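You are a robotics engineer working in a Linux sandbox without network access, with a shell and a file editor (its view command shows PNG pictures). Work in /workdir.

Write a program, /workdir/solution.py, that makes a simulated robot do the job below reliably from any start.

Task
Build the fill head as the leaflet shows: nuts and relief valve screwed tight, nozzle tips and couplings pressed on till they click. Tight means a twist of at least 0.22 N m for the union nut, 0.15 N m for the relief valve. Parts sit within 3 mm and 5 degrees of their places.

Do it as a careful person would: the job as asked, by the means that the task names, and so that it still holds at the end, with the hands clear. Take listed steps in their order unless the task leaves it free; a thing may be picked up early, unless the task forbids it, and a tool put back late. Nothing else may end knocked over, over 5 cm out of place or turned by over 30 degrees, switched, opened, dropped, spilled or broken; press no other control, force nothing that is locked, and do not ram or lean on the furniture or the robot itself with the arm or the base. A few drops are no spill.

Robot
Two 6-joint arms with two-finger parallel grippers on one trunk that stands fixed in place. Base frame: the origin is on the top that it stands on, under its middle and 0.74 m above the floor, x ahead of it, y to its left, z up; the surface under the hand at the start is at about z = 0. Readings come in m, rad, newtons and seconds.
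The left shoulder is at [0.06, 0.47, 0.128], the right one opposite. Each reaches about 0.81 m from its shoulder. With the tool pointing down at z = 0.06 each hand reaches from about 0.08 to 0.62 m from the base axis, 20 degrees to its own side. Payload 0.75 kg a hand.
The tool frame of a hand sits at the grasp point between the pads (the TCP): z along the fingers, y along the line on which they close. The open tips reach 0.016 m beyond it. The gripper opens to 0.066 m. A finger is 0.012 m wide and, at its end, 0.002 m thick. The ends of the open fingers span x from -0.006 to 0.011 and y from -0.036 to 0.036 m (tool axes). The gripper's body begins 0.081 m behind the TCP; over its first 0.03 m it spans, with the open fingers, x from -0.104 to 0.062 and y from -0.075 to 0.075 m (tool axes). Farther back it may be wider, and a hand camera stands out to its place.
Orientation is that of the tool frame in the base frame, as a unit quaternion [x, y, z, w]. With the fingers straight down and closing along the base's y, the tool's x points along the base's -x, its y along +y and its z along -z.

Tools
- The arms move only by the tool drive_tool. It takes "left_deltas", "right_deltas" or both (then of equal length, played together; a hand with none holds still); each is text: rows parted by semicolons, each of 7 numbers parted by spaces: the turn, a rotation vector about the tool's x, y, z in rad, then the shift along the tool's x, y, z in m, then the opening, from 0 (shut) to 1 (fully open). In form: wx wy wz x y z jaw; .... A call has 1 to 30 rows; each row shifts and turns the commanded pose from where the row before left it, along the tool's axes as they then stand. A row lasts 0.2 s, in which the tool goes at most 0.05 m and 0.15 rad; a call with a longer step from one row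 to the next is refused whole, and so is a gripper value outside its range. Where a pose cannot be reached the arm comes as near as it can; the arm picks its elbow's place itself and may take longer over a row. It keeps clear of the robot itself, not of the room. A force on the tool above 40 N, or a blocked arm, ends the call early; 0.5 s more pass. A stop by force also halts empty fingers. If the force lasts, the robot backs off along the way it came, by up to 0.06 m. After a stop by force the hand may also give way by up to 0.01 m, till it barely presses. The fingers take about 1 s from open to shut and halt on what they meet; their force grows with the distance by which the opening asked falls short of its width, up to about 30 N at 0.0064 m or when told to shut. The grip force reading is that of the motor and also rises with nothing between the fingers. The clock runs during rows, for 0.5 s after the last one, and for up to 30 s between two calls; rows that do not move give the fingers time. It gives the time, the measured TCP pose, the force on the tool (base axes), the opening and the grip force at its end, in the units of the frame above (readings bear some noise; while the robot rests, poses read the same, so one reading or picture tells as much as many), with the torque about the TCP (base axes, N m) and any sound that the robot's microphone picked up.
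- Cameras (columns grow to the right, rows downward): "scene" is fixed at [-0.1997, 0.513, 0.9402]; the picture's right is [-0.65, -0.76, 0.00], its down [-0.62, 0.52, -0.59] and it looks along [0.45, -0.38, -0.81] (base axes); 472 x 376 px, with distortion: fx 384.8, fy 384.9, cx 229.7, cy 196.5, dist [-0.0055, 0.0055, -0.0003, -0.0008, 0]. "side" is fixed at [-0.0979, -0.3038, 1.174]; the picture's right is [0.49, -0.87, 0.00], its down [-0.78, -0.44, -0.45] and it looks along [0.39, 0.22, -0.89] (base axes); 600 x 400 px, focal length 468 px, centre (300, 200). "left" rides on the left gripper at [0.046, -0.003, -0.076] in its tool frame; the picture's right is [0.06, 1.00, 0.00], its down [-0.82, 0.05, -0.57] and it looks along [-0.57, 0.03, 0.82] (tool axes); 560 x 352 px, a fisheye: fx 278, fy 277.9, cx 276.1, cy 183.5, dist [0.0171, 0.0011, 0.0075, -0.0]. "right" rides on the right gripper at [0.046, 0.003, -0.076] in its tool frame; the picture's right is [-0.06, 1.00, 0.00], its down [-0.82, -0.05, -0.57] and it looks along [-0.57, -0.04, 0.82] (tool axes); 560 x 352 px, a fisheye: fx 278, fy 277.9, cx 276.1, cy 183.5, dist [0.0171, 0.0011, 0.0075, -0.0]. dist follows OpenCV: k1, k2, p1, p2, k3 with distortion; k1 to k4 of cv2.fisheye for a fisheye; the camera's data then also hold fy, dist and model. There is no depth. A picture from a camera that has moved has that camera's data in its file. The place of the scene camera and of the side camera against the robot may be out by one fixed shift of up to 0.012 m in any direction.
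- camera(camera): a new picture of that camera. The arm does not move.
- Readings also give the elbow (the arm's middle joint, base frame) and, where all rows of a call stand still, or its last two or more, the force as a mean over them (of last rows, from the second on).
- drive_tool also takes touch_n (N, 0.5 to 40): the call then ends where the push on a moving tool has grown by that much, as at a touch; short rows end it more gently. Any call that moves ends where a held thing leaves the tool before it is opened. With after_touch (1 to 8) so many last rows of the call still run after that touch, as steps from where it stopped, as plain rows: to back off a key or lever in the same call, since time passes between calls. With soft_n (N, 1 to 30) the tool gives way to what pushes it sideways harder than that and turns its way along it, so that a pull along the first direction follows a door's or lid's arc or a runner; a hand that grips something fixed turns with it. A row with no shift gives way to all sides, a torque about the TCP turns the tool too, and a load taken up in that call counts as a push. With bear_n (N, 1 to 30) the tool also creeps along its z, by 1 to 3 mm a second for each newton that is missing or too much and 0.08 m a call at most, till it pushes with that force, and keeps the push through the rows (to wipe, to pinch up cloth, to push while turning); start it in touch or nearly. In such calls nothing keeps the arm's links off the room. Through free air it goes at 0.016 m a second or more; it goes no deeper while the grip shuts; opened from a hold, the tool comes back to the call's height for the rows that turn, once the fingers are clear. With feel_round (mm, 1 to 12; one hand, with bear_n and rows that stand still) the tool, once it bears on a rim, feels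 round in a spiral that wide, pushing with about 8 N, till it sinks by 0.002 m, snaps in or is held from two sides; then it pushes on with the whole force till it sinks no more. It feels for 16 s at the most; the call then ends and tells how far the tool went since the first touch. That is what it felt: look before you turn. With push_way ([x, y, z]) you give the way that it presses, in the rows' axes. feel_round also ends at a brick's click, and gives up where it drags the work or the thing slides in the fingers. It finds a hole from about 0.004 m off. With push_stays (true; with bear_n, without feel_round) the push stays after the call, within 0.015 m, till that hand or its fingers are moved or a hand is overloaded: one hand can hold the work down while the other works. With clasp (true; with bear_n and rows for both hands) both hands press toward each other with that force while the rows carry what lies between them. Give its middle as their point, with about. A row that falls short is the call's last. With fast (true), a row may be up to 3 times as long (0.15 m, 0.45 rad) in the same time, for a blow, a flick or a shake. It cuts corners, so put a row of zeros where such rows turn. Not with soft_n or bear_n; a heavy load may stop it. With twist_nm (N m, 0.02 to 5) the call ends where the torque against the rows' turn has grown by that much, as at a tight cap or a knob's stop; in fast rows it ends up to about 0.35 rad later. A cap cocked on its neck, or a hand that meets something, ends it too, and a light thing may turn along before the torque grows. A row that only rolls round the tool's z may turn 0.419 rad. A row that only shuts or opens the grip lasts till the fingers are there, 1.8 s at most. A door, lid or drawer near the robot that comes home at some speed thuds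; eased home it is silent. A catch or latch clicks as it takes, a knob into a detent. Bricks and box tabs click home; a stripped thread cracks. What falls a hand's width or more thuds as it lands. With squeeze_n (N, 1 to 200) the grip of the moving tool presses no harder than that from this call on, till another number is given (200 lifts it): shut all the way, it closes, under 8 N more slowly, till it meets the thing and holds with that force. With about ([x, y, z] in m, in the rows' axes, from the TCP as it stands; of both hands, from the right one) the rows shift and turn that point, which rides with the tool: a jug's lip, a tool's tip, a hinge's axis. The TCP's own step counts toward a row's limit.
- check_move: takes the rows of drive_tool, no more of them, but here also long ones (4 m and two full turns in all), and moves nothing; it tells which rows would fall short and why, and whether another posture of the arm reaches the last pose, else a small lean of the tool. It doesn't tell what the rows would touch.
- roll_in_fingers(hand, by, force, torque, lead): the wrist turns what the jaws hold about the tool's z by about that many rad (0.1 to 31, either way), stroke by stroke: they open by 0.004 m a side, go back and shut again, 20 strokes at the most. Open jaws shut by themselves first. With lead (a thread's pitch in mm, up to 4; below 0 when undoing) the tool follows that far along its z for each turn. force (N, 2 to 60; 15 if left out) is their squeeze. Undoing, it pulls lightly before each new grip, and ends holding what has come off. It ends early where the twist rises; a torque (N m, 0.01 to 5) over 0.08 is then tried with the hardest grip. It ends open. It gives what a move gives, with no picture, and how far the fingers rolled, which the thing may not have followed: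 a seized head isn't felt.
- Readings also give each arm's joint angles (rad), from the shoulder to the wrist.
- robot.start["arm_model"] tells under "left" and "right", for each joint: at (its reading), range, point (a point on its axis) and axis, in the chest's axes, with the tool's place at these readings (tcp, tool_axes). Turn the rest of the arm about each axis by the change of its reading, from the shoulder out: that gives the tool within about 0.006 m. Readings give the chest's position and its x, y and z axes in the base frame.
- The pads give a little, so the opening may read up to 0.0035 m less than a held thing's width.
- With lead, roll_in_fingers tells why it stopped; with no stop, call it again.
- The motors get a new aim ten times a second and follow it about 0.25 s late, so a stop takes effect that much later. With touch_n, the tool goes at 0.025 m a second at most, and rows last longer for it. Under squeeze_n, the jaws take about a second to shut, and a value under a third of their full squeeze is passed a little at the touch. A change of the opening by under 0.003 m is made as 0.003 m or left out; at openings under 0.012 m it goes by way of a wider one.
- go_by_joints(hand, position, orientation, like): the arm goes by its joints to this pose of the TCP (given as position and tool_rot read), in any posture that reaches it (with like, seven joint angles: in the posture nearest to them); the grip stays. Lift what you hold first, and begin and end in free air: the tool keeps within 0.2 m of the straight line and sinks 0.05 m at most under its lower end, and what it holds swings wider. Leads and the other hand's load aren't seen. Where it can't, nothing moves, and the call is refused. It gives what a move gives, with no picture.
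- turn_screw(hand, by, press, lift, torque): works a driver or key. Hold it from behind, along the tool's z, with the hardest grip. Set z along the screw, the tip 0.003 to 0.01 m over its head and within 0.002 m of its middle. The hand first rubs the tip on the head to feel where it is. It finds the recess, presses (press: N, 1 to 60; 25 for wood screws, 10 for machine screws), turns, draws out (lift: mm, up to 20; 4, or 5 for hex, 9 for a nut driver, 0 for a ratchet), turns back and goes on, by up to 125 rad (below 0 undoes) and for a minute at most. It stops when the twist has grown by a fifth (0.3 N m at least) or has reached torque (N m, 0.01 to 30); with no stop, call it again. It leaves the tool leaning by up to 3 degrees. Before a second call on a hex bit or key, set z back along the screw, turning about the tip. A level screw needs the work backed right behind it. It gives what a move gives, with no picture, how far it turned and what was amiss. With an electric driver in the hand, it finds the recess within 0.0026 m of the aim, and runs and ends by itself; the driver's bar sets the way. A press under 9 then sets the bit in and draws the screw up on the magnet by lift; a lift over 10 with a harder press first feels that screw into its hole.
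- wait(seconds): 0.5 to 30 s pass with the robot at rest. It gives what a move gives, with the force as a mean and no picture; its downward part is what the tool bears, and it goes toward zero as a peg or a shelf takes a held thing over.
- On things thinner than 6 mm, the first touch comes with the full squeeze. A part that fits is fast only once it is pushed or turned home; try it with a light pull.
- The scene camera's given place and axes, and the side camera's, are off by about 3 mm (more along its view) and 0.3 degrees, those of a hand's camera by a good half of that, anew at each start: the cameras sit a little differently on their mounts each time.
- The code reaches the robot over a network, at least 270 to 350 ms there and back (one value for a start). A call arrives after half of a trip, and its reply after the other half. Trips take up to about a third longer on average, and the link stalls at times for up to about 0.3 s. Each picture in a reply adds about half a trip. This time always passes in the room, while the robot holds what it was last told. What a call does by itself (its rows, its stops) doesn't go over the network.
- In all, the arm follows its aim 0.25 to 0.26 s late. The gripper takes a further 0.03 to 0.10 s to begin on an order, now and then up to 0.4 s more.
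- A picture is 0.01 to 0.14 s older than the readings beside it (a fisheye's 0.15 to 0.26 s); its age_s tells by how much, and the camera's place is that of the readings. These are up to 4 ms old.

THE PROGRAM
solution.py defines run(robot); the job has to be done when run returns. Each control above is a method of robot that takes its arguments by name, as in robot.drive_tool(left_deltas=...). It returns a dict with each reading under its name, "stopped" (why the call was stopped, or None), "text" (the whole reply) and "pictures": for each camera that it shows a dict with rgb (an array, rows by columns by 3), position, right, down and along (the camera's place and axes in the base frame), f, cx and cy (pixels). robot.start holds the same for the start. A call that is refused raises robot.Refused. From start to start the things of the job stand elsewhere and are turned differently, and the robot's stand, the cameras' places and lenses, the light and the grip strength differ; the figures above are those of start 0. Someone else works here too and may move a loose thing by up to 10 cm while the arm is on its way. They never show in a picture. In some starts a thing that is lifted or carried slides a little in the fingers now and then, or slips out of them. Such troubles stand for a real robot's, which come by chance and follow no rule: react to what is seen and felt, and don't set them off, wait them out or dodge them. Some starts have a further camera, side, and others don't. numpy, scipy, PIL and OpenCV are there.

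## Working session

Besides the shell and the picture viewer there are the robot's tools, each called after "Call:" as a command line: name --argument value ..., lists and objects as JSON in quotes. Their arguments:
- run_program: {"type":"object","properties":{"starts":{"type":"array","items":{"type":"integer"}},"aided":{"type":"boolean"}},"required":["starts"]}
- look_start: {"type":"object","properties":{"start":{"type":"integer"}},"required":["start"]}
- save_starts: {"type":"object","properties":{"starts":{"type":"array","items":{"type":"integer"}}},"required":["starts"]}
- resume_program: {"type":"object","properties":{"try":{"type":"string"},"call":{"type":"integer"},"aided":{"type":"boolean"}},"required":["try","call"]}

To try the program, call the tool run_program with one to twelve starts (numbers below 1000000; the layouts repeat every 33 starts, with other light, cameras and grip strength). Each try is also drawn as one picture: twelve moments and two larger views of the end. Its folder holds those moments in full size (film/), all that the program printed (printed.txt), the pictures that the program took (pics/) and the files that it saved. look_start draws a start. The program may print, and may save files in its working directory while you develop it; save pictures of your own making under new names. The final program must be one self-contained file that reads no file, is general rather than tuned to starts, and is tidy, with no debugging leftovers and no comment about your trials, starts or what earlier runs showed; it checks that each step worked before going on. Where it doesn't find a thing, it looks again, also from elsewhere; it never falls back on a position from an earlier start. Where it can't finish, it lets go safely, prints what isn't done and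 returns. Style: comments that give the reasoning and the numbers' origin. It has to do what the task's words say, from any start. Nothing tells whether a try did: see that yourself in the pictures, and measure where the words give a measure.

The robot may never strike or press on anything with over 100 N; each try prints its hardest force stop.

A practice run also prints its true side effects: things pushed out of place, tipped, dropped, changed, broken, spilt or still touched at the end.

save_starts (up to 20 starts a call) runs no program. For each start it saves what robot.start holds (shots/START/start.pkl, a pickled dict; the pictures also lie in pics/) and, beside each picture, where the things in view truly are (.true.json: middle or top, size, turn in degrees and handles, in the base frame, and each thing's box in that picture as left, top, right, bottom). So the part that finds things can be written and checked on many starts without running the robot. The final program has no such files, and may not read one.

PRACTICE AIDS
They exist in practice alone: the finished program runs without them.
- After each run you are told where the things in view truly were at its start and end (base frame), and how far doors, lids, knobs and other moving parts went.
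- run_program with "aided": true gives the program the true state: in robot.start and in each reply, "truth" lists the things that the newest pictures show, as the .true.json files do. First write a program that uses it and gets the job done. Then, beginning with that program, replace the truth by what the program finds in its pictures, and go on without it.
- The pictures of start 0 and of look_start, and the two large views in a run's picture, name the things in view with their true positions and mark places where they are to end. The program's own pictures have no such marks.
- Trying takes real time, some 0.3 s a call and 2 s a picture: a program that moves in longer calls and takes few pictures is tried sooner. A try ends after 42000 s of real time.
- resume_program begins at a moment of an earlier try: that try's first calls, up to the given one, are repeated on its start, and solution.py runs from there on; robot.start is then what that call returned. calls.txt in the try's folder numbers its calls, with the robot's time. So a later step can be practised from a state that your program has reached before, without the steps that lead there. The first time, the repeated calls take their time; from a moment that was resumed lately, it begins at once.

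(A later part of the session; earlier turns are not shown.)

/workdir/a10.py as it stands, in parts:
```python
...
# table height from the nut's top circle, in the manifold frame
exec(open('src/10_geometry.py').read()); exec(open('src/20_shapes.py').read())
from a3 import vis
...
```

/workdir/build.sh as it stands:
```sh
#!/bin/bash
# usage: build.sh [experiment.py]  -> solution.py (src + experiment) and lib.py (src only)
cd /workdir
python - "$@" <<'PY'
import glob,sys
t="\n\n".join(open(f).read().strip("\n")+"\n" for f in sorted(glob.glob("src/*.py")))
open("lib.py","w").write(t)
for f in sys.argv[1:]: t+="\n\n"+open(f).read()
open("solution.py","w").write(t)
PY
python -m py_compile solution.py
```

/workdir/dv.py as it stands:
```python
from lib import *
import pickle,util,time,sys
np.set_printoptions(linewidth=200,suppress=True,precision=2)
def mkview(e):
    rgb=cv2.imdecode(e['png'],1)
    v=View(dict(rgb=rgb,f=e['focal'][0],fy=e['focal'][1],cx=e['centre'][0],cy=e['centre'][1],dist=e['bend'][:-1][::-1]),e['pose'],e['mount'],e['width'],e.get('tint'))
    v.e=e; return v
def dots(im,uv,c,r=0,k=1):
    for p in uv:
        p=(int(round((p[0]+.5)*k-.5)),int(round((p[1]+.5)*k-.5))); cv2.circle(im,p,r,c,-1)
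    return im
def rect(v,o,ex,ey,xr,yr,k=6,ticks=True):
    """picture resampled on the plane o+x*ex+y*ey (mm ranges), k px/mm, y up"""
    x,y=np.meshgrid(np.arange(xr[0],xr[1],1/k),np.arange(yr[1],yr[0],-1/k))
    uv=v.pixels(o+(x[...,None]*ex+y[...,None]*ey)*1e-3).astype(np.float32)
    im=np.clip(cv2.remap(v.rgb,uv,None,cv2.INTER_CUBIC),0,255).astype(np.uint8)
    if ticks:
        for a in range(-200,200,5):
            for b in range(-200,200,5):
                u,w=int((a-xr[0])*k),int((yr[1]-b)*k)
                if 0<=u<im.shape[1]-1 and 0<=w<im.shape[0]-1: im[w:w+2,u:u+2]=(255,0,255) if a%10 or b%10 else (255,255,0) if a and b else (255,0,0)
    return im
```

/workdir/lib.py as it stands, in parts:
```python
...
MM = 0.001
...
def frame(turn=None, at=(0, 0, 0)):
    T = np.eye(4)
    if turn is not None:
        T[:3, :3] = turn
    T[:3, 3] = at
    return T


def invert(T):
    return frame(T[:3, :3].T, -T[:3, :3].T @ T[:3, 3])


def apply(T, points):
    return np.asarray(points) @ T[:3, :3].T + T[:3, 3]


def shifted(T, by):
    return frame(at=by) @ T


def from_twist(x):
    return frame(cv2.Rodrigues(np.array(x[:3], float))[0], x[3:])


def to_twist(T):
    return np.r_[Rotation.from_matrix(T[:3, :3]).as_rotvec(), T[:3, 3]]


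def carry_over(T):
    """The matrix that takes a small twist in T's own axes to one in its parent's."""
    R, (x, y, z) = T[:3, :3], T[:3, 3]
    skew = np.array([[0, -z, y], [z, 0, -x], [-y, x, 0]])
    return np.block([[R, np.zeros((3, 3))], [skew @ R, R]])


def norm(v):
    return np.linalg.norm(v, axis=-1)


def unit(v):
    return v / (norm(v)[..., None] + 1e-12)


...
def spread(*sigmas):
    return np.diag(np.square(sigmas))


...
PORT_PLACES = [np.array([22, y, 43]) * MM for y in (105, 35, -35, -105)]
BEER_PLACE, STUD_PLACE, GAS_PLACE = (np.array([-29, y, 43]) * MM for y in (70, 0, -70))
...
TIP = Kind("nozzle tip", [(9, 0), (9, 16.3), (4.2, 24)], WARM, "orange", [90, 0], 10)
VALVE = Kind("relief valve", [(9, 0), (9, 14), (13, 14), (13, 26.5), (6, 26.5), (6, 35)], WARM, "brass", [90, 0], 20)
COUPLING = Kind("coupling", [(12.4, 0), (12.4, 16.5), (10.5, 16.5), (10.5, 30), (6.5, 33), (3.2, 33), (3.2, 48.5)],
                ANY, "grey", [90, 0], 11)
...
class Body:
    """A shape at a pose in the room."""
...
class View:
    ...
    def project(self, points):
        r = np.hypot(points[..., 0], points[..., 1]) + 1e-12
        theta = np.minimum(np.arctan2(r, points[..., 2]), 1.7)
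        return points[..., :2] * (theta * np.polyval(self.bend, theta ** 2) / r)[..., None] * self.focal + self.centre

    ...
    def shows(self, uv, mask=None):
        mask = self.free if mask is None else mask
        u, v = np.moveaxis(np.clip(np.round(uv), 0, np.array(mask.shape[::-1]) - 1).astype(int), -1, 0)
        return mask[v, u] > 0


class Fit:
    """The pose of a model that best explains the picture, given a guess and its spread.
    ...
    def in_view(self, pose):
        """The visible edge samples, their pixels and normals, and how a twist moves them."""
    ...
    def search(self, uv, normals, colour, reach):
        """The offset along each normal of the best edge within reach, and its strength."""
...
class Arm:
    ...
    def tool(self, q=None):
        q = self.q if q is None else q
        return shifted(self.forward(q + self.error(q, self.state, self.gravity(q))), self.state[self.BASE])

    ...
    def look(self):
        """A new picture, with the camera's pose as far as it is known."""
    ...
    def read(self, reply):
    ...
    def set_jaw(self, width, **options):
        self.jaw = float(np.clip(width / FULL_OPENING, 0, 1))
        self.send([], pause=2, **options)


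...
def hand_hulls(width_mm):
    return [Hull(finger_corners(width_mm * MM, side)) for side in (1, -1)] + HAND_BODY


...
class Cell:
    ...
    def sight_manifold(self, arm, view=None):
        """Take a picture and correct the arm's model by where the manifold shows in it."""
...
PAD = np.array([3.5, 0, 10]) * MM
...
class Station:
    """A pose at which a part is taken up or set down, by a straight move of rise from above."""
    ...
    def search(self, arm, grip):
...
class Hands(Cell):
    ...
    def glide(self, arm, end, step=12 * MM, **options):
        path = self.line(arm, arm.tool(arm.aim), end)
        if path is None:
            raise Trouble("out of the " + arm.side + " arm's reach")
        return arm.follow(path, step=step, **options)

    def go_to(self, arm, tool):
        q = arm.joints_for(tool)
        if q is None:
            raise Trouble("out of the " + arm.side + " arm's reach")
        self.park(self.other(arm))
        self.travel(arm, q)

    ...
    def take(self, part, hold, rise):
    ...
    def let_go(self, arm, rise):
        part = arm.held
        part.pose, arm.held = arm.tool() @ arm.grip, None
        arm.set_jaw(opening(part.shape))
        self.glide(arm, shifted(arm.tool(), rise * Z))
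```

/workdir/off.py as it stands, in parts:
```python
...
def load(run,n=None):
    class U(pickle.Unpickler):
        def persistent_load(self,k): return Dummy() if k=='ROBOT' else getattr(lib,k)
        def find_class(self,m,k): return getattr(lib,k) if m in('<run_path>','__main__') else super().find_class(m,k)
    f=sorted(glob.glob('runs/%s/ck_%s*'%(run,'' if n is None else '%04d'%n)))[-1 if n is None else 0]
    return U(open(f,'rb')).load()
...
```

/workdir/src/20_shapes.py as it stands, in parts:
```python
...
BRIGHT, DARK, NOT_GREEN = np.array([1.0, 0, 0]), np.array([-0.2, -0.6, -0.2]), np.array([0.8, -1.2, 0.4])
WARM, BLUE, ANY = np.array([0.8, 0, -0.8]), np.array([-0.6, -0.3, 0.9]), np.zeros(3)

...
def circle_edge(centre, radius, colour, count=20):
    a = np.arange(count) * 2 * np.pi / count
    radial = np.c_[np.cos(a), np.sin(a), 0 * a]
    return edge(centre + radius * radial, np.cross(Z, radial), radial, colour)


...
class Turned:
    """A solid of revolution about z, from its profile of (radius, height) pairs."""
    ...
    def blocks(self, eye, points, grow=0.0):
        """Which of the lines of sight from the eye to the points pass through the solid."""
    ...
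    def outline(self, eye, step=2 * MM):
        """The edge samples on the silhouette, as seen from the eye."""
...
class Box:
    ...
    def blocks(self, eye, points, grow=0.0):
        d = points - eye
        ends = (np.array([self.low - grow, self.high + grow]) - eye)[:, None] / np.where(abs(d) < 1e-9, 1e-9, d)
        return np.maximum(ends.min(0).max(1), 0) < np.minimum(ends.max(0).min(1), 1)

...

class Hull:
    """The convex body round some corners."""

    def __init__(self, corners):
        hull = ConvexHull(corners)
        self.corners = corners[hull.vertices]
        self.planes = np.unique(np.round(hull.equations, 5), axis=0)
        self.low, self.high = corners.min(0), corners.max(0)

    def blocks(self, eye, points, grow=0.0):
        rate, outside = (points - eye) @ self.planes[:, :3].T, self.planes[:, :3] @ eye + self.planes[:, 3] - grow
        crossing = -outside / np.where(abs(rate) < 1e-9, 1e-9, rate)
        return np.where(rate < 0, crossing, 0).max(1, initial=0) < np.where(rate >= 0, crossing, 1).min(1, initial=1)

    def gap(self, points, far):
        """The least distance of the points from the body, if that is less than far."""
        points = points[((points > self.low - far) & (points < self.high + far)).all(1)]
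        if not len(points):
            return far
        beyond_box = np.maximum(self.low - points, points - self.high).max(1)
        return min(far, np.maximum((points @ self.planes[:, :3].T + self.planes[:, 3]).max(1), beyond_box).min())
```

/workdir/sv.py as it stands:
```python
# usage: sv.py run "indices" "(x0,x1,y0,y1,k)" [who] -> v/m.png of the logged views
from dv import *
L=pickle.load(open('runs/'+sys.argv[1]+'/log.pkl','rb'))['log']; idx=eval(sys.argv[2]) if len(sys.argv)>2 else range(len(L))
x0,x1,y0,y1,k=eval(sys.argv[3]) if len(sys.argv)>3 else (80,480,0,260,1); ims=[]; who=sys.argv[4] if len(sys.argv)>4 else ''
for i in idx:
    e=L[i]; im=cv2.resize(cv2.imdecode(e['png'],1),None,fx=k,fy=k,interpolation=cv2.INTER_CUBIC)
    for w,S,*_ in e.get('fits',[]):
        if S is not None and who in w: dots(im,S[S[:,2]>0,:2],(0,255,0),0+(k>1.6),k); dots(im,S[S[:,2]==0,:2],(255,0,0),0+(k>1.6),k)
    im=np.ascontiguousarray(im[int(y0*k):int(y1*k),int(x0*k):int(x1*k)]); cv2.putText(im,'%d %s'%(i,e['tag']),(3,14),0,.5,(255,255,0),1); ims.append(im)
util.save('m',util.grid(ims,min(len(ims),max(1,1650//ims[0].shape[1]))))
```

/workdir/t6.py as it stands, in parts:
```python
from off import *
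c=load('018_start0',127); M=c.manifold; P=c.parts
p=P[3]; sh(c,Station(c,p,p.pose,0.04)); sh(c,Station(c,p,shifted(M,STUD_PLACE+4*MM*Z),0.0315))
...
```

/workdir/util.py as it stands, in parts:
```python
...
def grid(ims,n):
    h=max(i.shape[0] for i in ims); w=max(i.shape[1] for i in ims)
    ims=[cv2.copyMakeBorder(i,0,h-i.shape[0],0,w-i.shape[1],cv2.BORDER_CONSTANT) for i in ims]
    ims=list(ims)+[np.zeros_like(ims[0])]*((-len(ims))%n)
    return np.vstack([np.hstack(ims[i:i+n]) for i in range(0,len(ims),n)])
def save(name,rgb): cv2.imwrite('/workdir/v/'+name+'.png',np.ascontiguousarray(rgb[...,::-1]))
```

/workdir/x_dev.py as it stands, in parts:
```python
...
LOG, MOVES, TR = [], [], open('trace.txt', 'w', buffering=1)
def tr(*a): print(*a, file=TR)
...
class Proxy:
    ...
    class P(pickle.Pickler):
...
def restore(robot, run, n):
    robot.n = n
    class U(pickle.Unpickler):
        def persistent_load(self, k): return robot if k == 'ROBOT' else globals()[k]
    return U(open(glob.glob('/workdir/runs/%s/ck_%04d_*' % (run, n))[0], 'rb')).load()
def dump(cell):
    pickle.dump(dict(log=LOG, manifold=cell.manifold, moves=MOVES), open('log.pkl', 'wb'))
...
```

View /workdir/v/m.png

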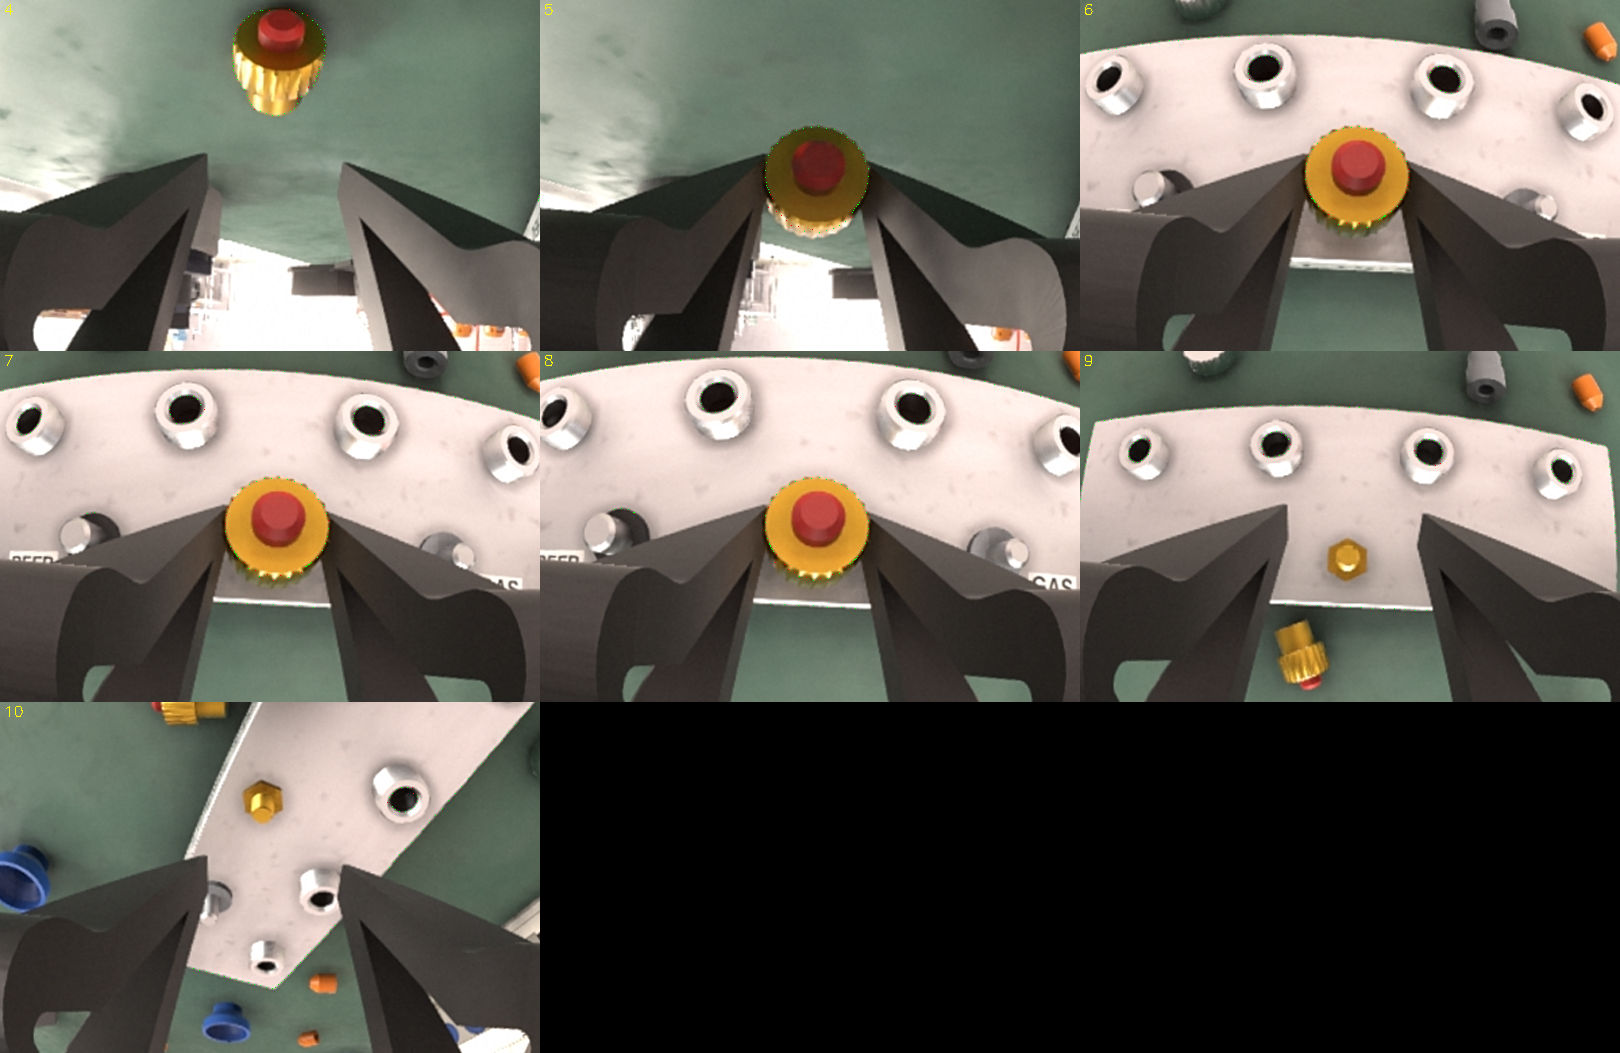

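```bash
cd /workdir && cat > x_e.py <<'E'
def run(robot):
    robot = Proxy(robot); cell = restore(robot, '011_start0', 108); L, R = cell.arms; M = cell.manifold; P = cell.parts
    Hands.sight_held = lambda self, arm, view, **k: None
    def study(part, leans, arm, over):
        for lean in leans:
            LOG and LOG[-1].update()
            hold = Station(cell, part, part.pose, 0.04).hold(arm, np.radians(lean))
            if hold is None: tr('no hold', lean); continue
            pose = part.pose
            try: cell.take(part, hold, 0.04)
            except Trouble as t: tr('TROUBLE', t); arm.set_jaw(0.06); cell.glide(arm, shifted(hold.tool, 0.04 * Z)); continue
            LOG[-1]['tag'] = '%s %d' % (part.shape.name, lean); pose = part.pose; tool = shifted(arm.tool(arm.aim), -0.04 * Z)
            if over is not None and abs(lean) < 70:
                give = Station(cell, part, shifted(M, over), 0.01).hold(arm, np.radians(lean))
                if give: cell.go_to(arm, give.tool); cell.sight_manifold(arm); LOG[-1]['tag'] = 'over'; cell.go_to(arm, shifted(tool, 0.04 * Z))
            cell.glide(arm, shifted(tool, 0.004 * Z)); cell.glide(arm, tool, free=False); arm.look(); LOG[-1]['tag'] = 'down'; cell.let_go(arm, 0.04); part.pose, part.state = pose, 'loose'
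    try:
        study(P[15], (0, -12, -25), L, PORT_PLACES[0] + 0.12 * Z)
        study(P[11], (0, -25, 25), R, PORT_PLACES[2] + 0.12 * Z)
        study(P[16], (90, 62, 45, -52), R, PORT_PLACES[2] + 0.12 * Z)
        study(P[12], (90, 62, 52), R, GAS_PLACE + 0.025 * Z)
    except Exception: traceback.print_exc()
    finally: dump(cell)
E
./build.sh x_dev.py x_h.py x_e.py
```

```text
(no output)
```

Call:
resume_program --try "011_start0" --call 108

```text
start 0: the program ran to its end; ended at 639 s after 203 calls; force stops 0; side effects: none; picture: runs/020_start0/film.png
truly, at the start (base frame, m): fill tube middle [0.319, 0.345, 0.066], turned -92.0 degrees; can bell middle [0.364, -0.358, 0.015], turned 137.0 degrees; fill tube middle [0.318, 0.3, 0.066], turned -92.0 degrees; can bell middle [0.578, -0.431, 0.015], turned -54.0 degrees; fill tube middle [0.316, 0.256, 0.066], turned -92.0 degrees; can bell middle [0.346, -0.628, 0.015], turned -25.0 degrees; fill tube middle [0.314, 0.211, 0.066], turned -92.0 degrees; can bell middle [0.146, -0.215, 0.015], turned 42.0 degrees; union nut middle [0.078, 0.276, 0.009], turned -59.0 degrees; nozzle tip middle [0.31, -0.492, 0.009], turned -25.0 degrees; union nut middle [0.428, 0.018, 0.009], turned -163.0 degrees; nozzle tip middle [0.421, -0.251, 0.009], turned -155.0 degrees; union nut middle [0.587, 0.28, 0.009], turned 36.0 degrees; nozzle tip middle [0.25, -0.299, 0.009], turned -113.0 degrees; union nut middle [0.459, 0.182, 0.009], turned -136.0 degrees; nozzle tip middle [0.476, -0.373, 0.009], turned -123.0 degrees
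truly, at the end (base frame, m): fill tube middle [0.319, 0.345, 0.066], turned -92.0 degrees; can bell middle [0.366, -0.36, 0.015], turned 141.0 degrees; fill tube middle [0.318, 0.3, 0.066], turned -92.0 degrees; can bell middle [0.578, -0.431, 0.015], turned -54.0 degrees; fill tube middle [0.316, 0.256, 0.066], turned -92.0 degrees; can bell middle [0.346, -0.628, 0.015], turned -25.0 degrees; fill tube middle [0.314, 0.211, 0.066], turned -92.0 degrees; can bell middle [0.146, -0.215, 0.015], turned 42.0 degrees; union nut middle [0.078, 0.276, 0.009], turned -59.0 degrees; nozzle tip middle [0.31, -0.492, 0.009], turned -25.0 degrees; union nut middle [0.428, 0.018, 0.009], turned -163.0 degrees; nozzle tip middle [0.421, -0.251, 0.009], turned -155.0 degrees; union nut middle [0.587, 0.28, 0.009], turned 36.0 degrees; nozzle tip middle [0.25, -0.299, 0.009], turned -113.0 degrees; union nut middle [0.462, 0.182, 0.009], turned -140.0 degrees; nozzle tip middle [0.481, -0.378, 0.009], turned -35.0 degrees
```

```bash
cd /workdir && grep -E "refine|TROUBLE|no hold|heard|stopp" runs/020_start0/trace.txt | cut -c1-120;  grep -B1 -A0 " g30" runs/020_start0/trace.txt | grep -o "w[0-9.]* g30" | uniq | tr '\n' ' '; python sv.py 020_start0 "[i for i,e in enumerate(L) if e['tag'] not in ('','down')]" "(180,380,40,220,1.6)" none
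```

```text
    v0 refine n50 sh0.83 q0.78 d [-0.1  0.3  0.5] ax [-0.1  0.1 -0. ]
    v4 refine n57 sh0.95 q0.80 d [ 1.3  0.4 -0.5] ax [ 0.1 -0.4 -0. ]
    v8 refine n56 sh0.93 q0.82 d [ 0.4  0.2 -0.2] ax [0.1 0.  0. ]
    v12 refine n95 sh1.00 q0.98 d [-1.   1.8 -1. ] ax [0.2 0.1 0. ]
    v16 refine n95 sh1.00 q0.97 d [ 1.5 -1.  -0.1] ax [ 0.2  0.  -0. ]
    v20 refine n81 sh1.00 q0.98 d [-0.2 -1.   0.5] ax [-0.  0.  0.]
    v24 refine n51 sh1.00 q0.94 d [-1.4  0.9 -0.1] ax [ 0.5 -0.3  0.2]
    v27 refine n53 sh1.00 q0.95 d [-1.1  0.1 -0.2] ax [-0.1  0.1  0.3]
    v31 refine n54 sh1.00 q0.94 d [ 1.2 -0.9 -0.4] ax [-0.3  0.2  0.5]
    v35 refine n50 sh1.00 q0.94 d [ 1.8 -0.7 -0.3] ax [-0.3  0.2 -0.1]
    v39 refine n64 sh0.67 q0.56 d [-0.5 -0.3  0.1] ax [ 0.1  0.8 -0.4]
    v42 refine n62 sh0.84 q0.72 d [3.2 1.7 1.5] ax [-0.   0.  -0.3]
    v46 refine n54 sh0.89 q0.78 d [ 0.2 -8.5  0.6] ax [0.2 2.9 0. ]
w33.1 g30 w32.7 g30 w50.9 g30 w50.2 g30 w50.5 g30 w17.1 g30 w16.7 g30 w23.9 g30 w23.6 g30 
```

View /workdir/v/m.png

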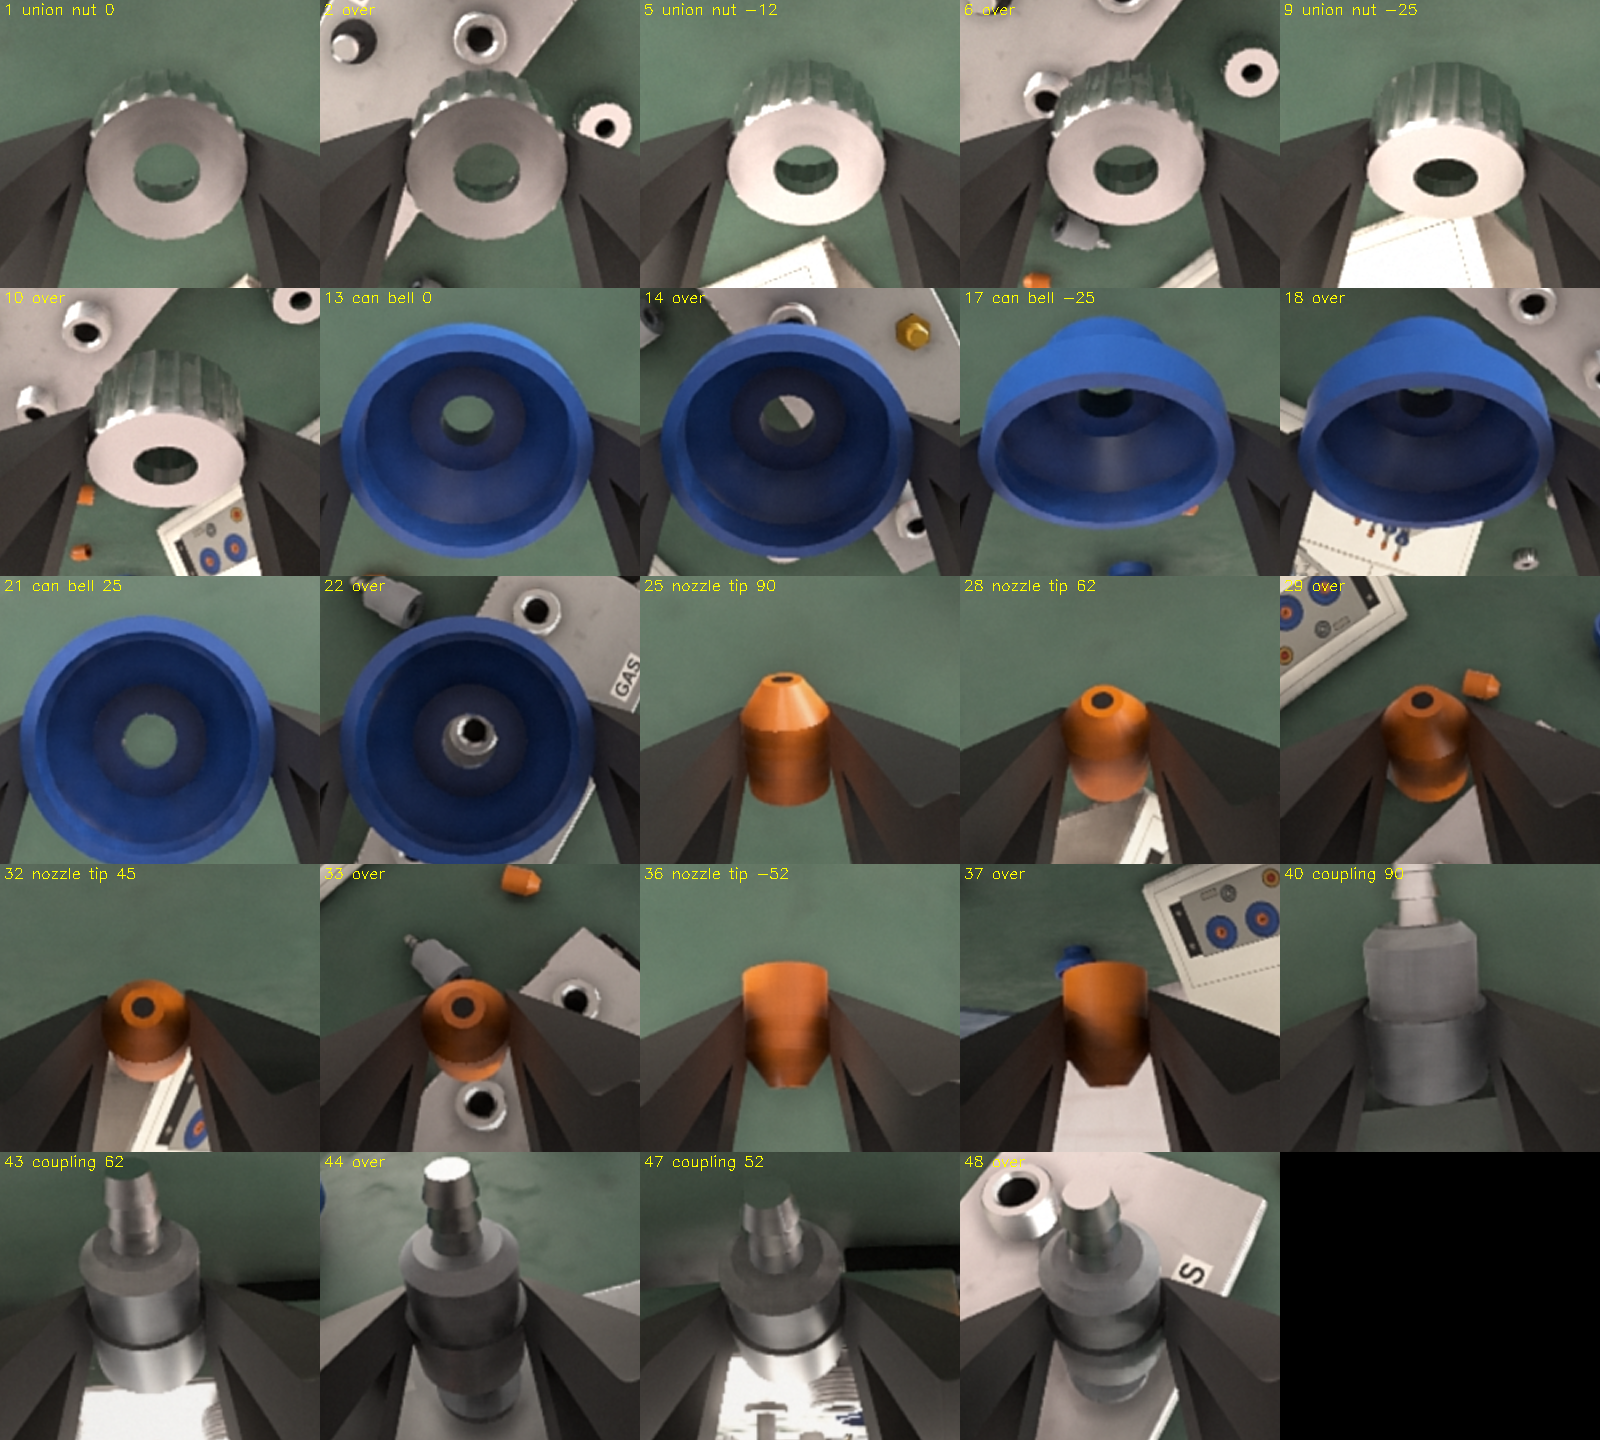

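```bash
cd /workdir && python - <<'E'
s=open('src/20_shapes.py').read()
s=s.replace("WARM, BLUE, ANY = np.array([0.8, 0, -0.8]), np.array([-0.6, -0.3, 0.9]), np.zeros(3)",
"WARM, BLUE, RED, ANY = np.array([0.8, 0, -0.8]), np.array([-0.6, -0.3, 0.9]), np.array([0.5, -1.2, 0.3]), np.zeros(3)")
s=s.replace("\n\n\n\n\nclass Hull","\n\n\nclass Hull")
open('src/20_shapes.py','w').write(s)
E
cat > fitshape.py <<'E'
from dv import *
# a look = list of sections (profile, colour, show outline) and rims (r,z,colour)
def edges_of(secs,rims,eye):
    S=[Turned(p,c) for p,c,_ in secs]; out=[]
    for i,s in enumerate(S):
        if secs[i][2]:
            e=s.outline(eye,1.5*MM); out.append((e,('s',i)))
    for j,(r,z,c) in enumerate(rims):
        out.append((circle_edge(z*MM*Z,r*MM,c,max(12,int(4*r))),('r',j)))
    E=[];ids=[]
    for e,t in out:
        p=e[:,:3]+unit(eye-e[:,:3])*0.6*MM; hid=np.zeros(len(e),bool)
        for i,s in enumerate(S):
            if t!=('s',i): hid|=s.blocks(eye,p,-0.1*MM if t[0]=='r' else 0.05*MM)
        E.append(e[~hid]); ids+= [t]*int((~hid).sum())
    return np.vstack(E),ids
def data(name,runs):
    D=[]
    for run in runs:
        L=pickle.load(open('runs/'+run+'/log.pkl','rb'))['log']; g=None
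        for i,e in enumerate(L):
            if e['kind']==name:
                if g is None: g=dict(views=[],prior=e['grip'],pose=e['grip'],w=e['width']); D.append(g)
                g['views'].append(mkview(e))
            else: g=None
    return D
def fit(D,secs,rims,fixed,iters=6,show=None,crop=(200,360,50,210,3.3),per=2):
    secs=[[np.array(p,float),c,o] for p,c,o in secs]; rims=[list(r) for r in rims]
    base=np.cumsum([0]+[len(s[0]) for s in secs]); NP=2*(base[-1]+len(rims))
    def get(): return np.r_[np.concatenate([s[0].ravel() for s in secs]),np.array([r[:2] for r in rims]).ravel()]
    x0=get()
    for it in range(iters):
        N=NP+6*len(D); H=np.zeros((N,N)); b=np.zeros(N); ims=[]; stat={}
        for k,g in enumerate(D):
            fingers=[Body(h,frame()) for h in hand_hulls(round(g['w']/MM)+2)[:2]]
            for v in g['views'][:per]:
                P=invert(v.mount)@g['pose']; eye=invert(P)[:3,3]; E,ids=edges_of(secs,rims,eye)
                et=apply(g['pose'],eye); pt=apply(g['pose'],E[:,:3]); pt=pt+unit(et-pt)*MM
                ok=~(fingers[0].blocks(et,pt,.3*MM)|fingers[1].blocks(et,pt,.3*MM))&v.shows(v.project(apply(P,E[:,:3])),v.lit); E=E[ok]; ids=[t for t,o in zip(ids,ok) if o]
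                f=Fit.__new__(Fit); f.view,f.mask,f.edges_from=v,v.lit,lambda e:E
                E,uv,n,sl=f.in_view(P); off,step=f.search(uv,n,E[:,9:],[5,4,3,2,2,2,2,2][it])
                w=np.clip(step/4-1,0,1)/(1+(off/[3,2,1.2,.8,.6,.6,.6,.6][it])**2)**2/.4**2
                J=np.zeros((len(E),N)); J[:,NP+6*k:NP+6*k+6]=sl
                r=norm(E[:,:2]); rad=np.c_[E[:,:2]/r[:,None],0*r]; dr=(sl[:,3:]*rad).sum(1)*MM; dz=sl[:,5]*MM
                for m,t in enumerate(ids):
                    if t[0]=='r': a=2*(base[-1]+t[1]); J[m,a:a+2]=dr[m],dz[m]; key=t
                    else:
                        p=secs[t[1]][0]; q=np.array([r[m],E[m,2]])/MM; d=p[1:]-p[:-1]; s=np.clip(((q-p[:-1])*d).sum(1)/(d*d).sum(1),0,1); j=norm(p[:-1]+s[:,None]*d-q).argmin()
                        a=2*(base[t[1]]+j); J[m,a:a+4]=np.r_[(1-s[j])*np.array([dr[m],dz[m]]),s[j]*np.array([dr[m],dz[m]])]; key=(t[1],round(j+s[j]) if min(s[j],1-s[j])<.02 else j+.5)
                    stat.setdefault(str(key),[]).append((abs(off[m])<.8 and step[m]>5,step[m]))
                H+=J.T@(J*w[:,None]); b+=J.T@(w*off)
                if it==iters-1:
                    x0_,x1_,y0_,y1_,K=crop; im=cv2.resize(np.clip(255*(v.rgb/255)**.75,0,255).astype(np.uint8),None,fx=K,fy=K,interpolation=cv2.INTER_CUBIC); good=(abs(off)<.8)&(step>5)
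                    dots(im,uv[good],(0,255,0),1,K); dots(im,uv[~good],(255,0,255),1,K); ims.append(im[int(y0_*K):int(y1_*K),int(x0_*K):int(x1_*K)])
            sl_=slice(NP+6*k,NP+6*k+6); c=carry_over(invert(g['prior'])@frame(at=PAD)); Pi=np.linalg.inv(c@spread(.015,.03,.015,1.2*MM,.4*MM,1.2*MM)@c.T)
            H[sl_,sl_]+=Pi; b[sl_]-=Pi@to_twist(invert(g['prior'])@g['pose'])
        sig=np.full(NP,.5); sig[list(fixed)]=.005; H[:NP,:NP]+=np.diag(sig**-2); b[:NP]-=(get()-x0)/sig**2
        dx=np.linalg.solve(H,b); x=get()+dx[:NP]*(it>0)
        if it==0: dx[NP:]=np.linalg.solve(H[NP:,NP:],b[NP:])
        for i,s in enumerate(secs): s[0]=x[2*base[i]:2*base[i+1]].reshape(-1,2)
        for j,r in enumerate(rims): r[:2]=x[2*(base[-1]+j):][:2]
        for k,g in enumerate(D): g['pose']=g['pose']@from_twist(dx[NP+6*k:NP+6*k+6])
    for s in secs: print(np.round(s[0],2).tolist())
    print('rims',[np.round(r[:2],2).tolist() for r in rims]); print({k:'%d %.2f %.0f'%(len(v),np.mean([a for a,_ in v]),np.median([a for _,a in v])) for k,v in sorted(stat.items())})
    for g in D:
        pad=apply(invert(g['prior']),PAD); print(' pad shift',(apply(g['pose'],pad)-PAD)*1e3,'turn',np.degrees(to_twist(g['pose']@invert(g['prior']))[:3]))
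    util.save('m',util.grid(ims[:9],3)); return secs,rims
if __name__=='__main__':
    k=sys.argv[1]
    if k=='valve': fit(data('relief valve',['018_start0','019_start0']),[([(9,0),(9,14)],WARM,1),([(13.2,14),(13.2,27)],WARM,1),([(5.5,27),(5.5,33.5),(4.4,34.6)],RED,1)],[(12.8,27,ANY),(4.4,34.6,ANY)],[1,0],per=3)
    if k=='nut': fit(data('union nut',['020_start0']),[([(16.3,0),(17,1),(17,17),(16.3,18)],ANY,0)],[(16.3,18,BRIGHT),(6.4,18,-BRIGHT)],[8,9,11])
    if k=='tip': fit(data('nozzle tip',['020_start0']),[([(9,0),(9,16.3),(4.2,24)],WARM,1)],[(2.1,24.1,-BRIGHT)],[0,1,2],crop=(220,340,70,190,4.4))
    if k=='bell': fit(data('can bell',['020_start0']),[([(16,0),(16,9),(26,20),(26,29),(25,30)],BLUE,1)],[(22.5,30.05,DARK)],[1,4,6],crop=(180,380,40,230,2.6))
    if k=='coupling': fit(data('coupling',['020_start0']),[([(12.4,0),(12.4,16.5)],ANY,1),([(10.5,16.5),(10.5,30),(7,33)],ANY,1),([(3,33),(3,38),(3.6,38.1),(3,43),(3.6,43.1),(3,48.5)],ANY,1)],[(3,48.55,ANY),(12.4,16.55,ANY)],[1],crop=(190,370,20,200,2.9))
E
./build.sh; python fitshape.py valve
```

```text
[[9.0, -0.0], [9.07, 14.0]]
[[12.06, 14.07], [12.29, 27.47]]
[[5.69, 27.0], [5.83, 32.83], [3.96, 35.04]]
rims [[12.32, 27.55], [4.33, 34.87]]
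{"('r', 0)": '307 0.73 20', "('r', 1)": '119 0.29 9', '(0, 0)': '85 0.84 26', '(0, np.float64(0.5))': '44 0.86 17', '(1, 0)': '170 0.15 4', '(1, 1)': '190 0.91 12', '(1, np.float64(0.5))': '112 0.36 8', '(2, 1)': '72 0.86 25', '(2, 2)': '32 0.56 20', '(2, np.float64(0.5))': '56 0.62 15', '(2, np.float64(1.5))': '16 0.75 22'}
 pad shift [ 2.21 -0.19 -2.78] turn [-0.02  5.4  -0.54]
 pad shift [ 1.61 -0.06 -2.47] turn [-0.    2.75 -0.08]
 pad shift [0.01 0.02 0.31] turn [ 0.07 -1.04  0.07]
```

View /workdir/v/m.png

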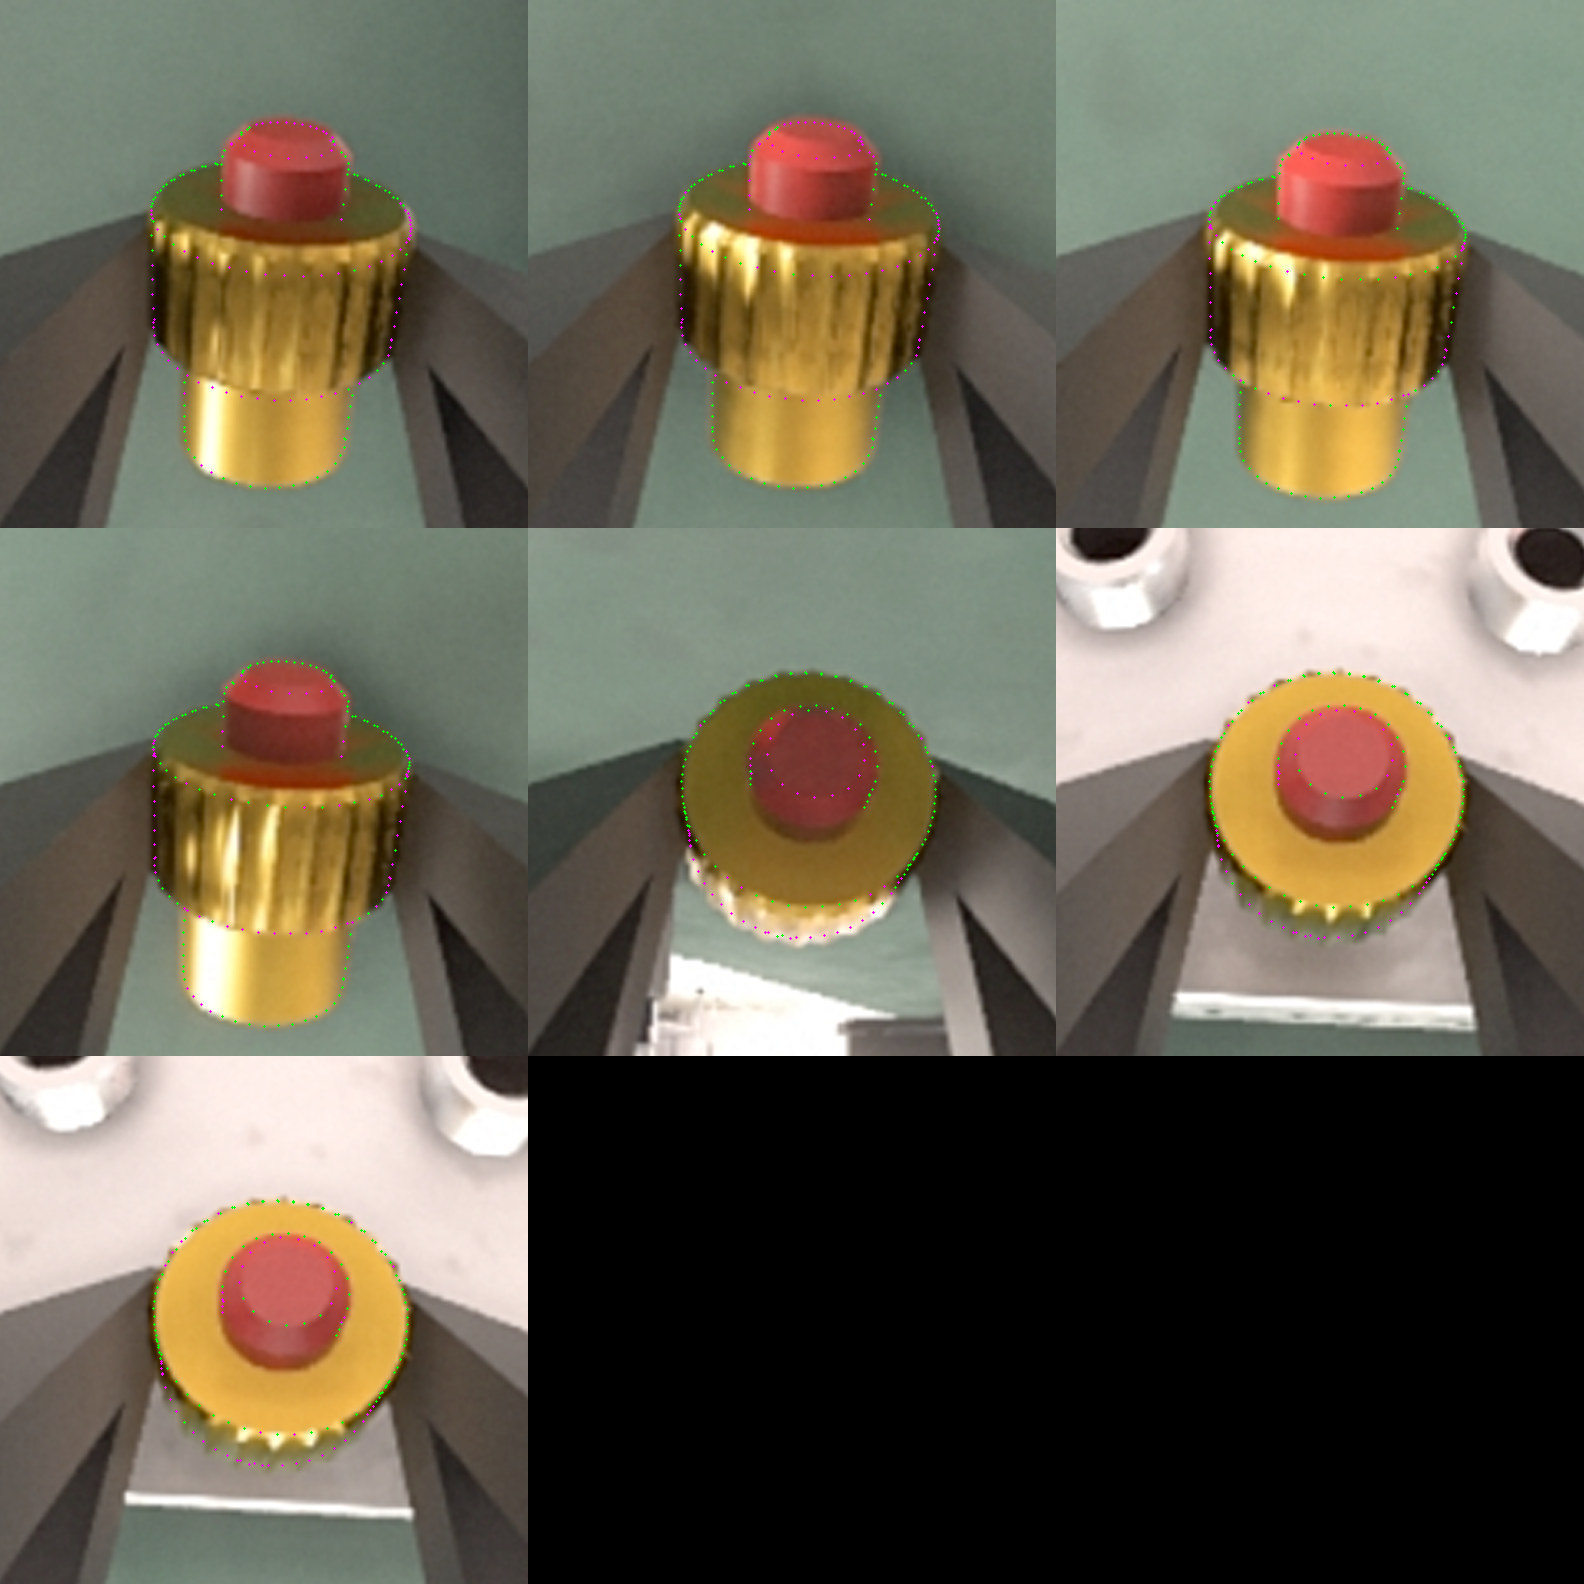

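```bash
cd /workdir && cat > t7.py <<'E'
from fitshape import *
o=[]
for name,run,g,k,zr in (('relief valve','018_start0',0,1,(-6,42)),('relief valve','019_start0',0,1,(-6,42)),('nozzle tip','020_start0',0,0,(-12,36)),('nozzle tip','020_start0',3,1,(-12,36)),('coupling','020_start0',0,0,(-8,54)),('coupling','020_start0',1,1,(-8,54)),('union nut','020_start0',2,0,(-22,40)),('can bell','020_start0',1,0,(-10,52))):
    G=data(name,[run])[g]; v=G['views'][k]; T=v.pose@invert(v.mount)@G['prior']
    im=rect(v,T[:3,3],T[:3,1],T[:3,2],(-20,20) if name!='can bell' else (-10,30),zr,10); o.append(np.clip(255*(im/255)**.7,0,255).astype(np.uint8))
util.save('m',util.grid(o,4))
E
python t7.py
```

```text
(no output)
```

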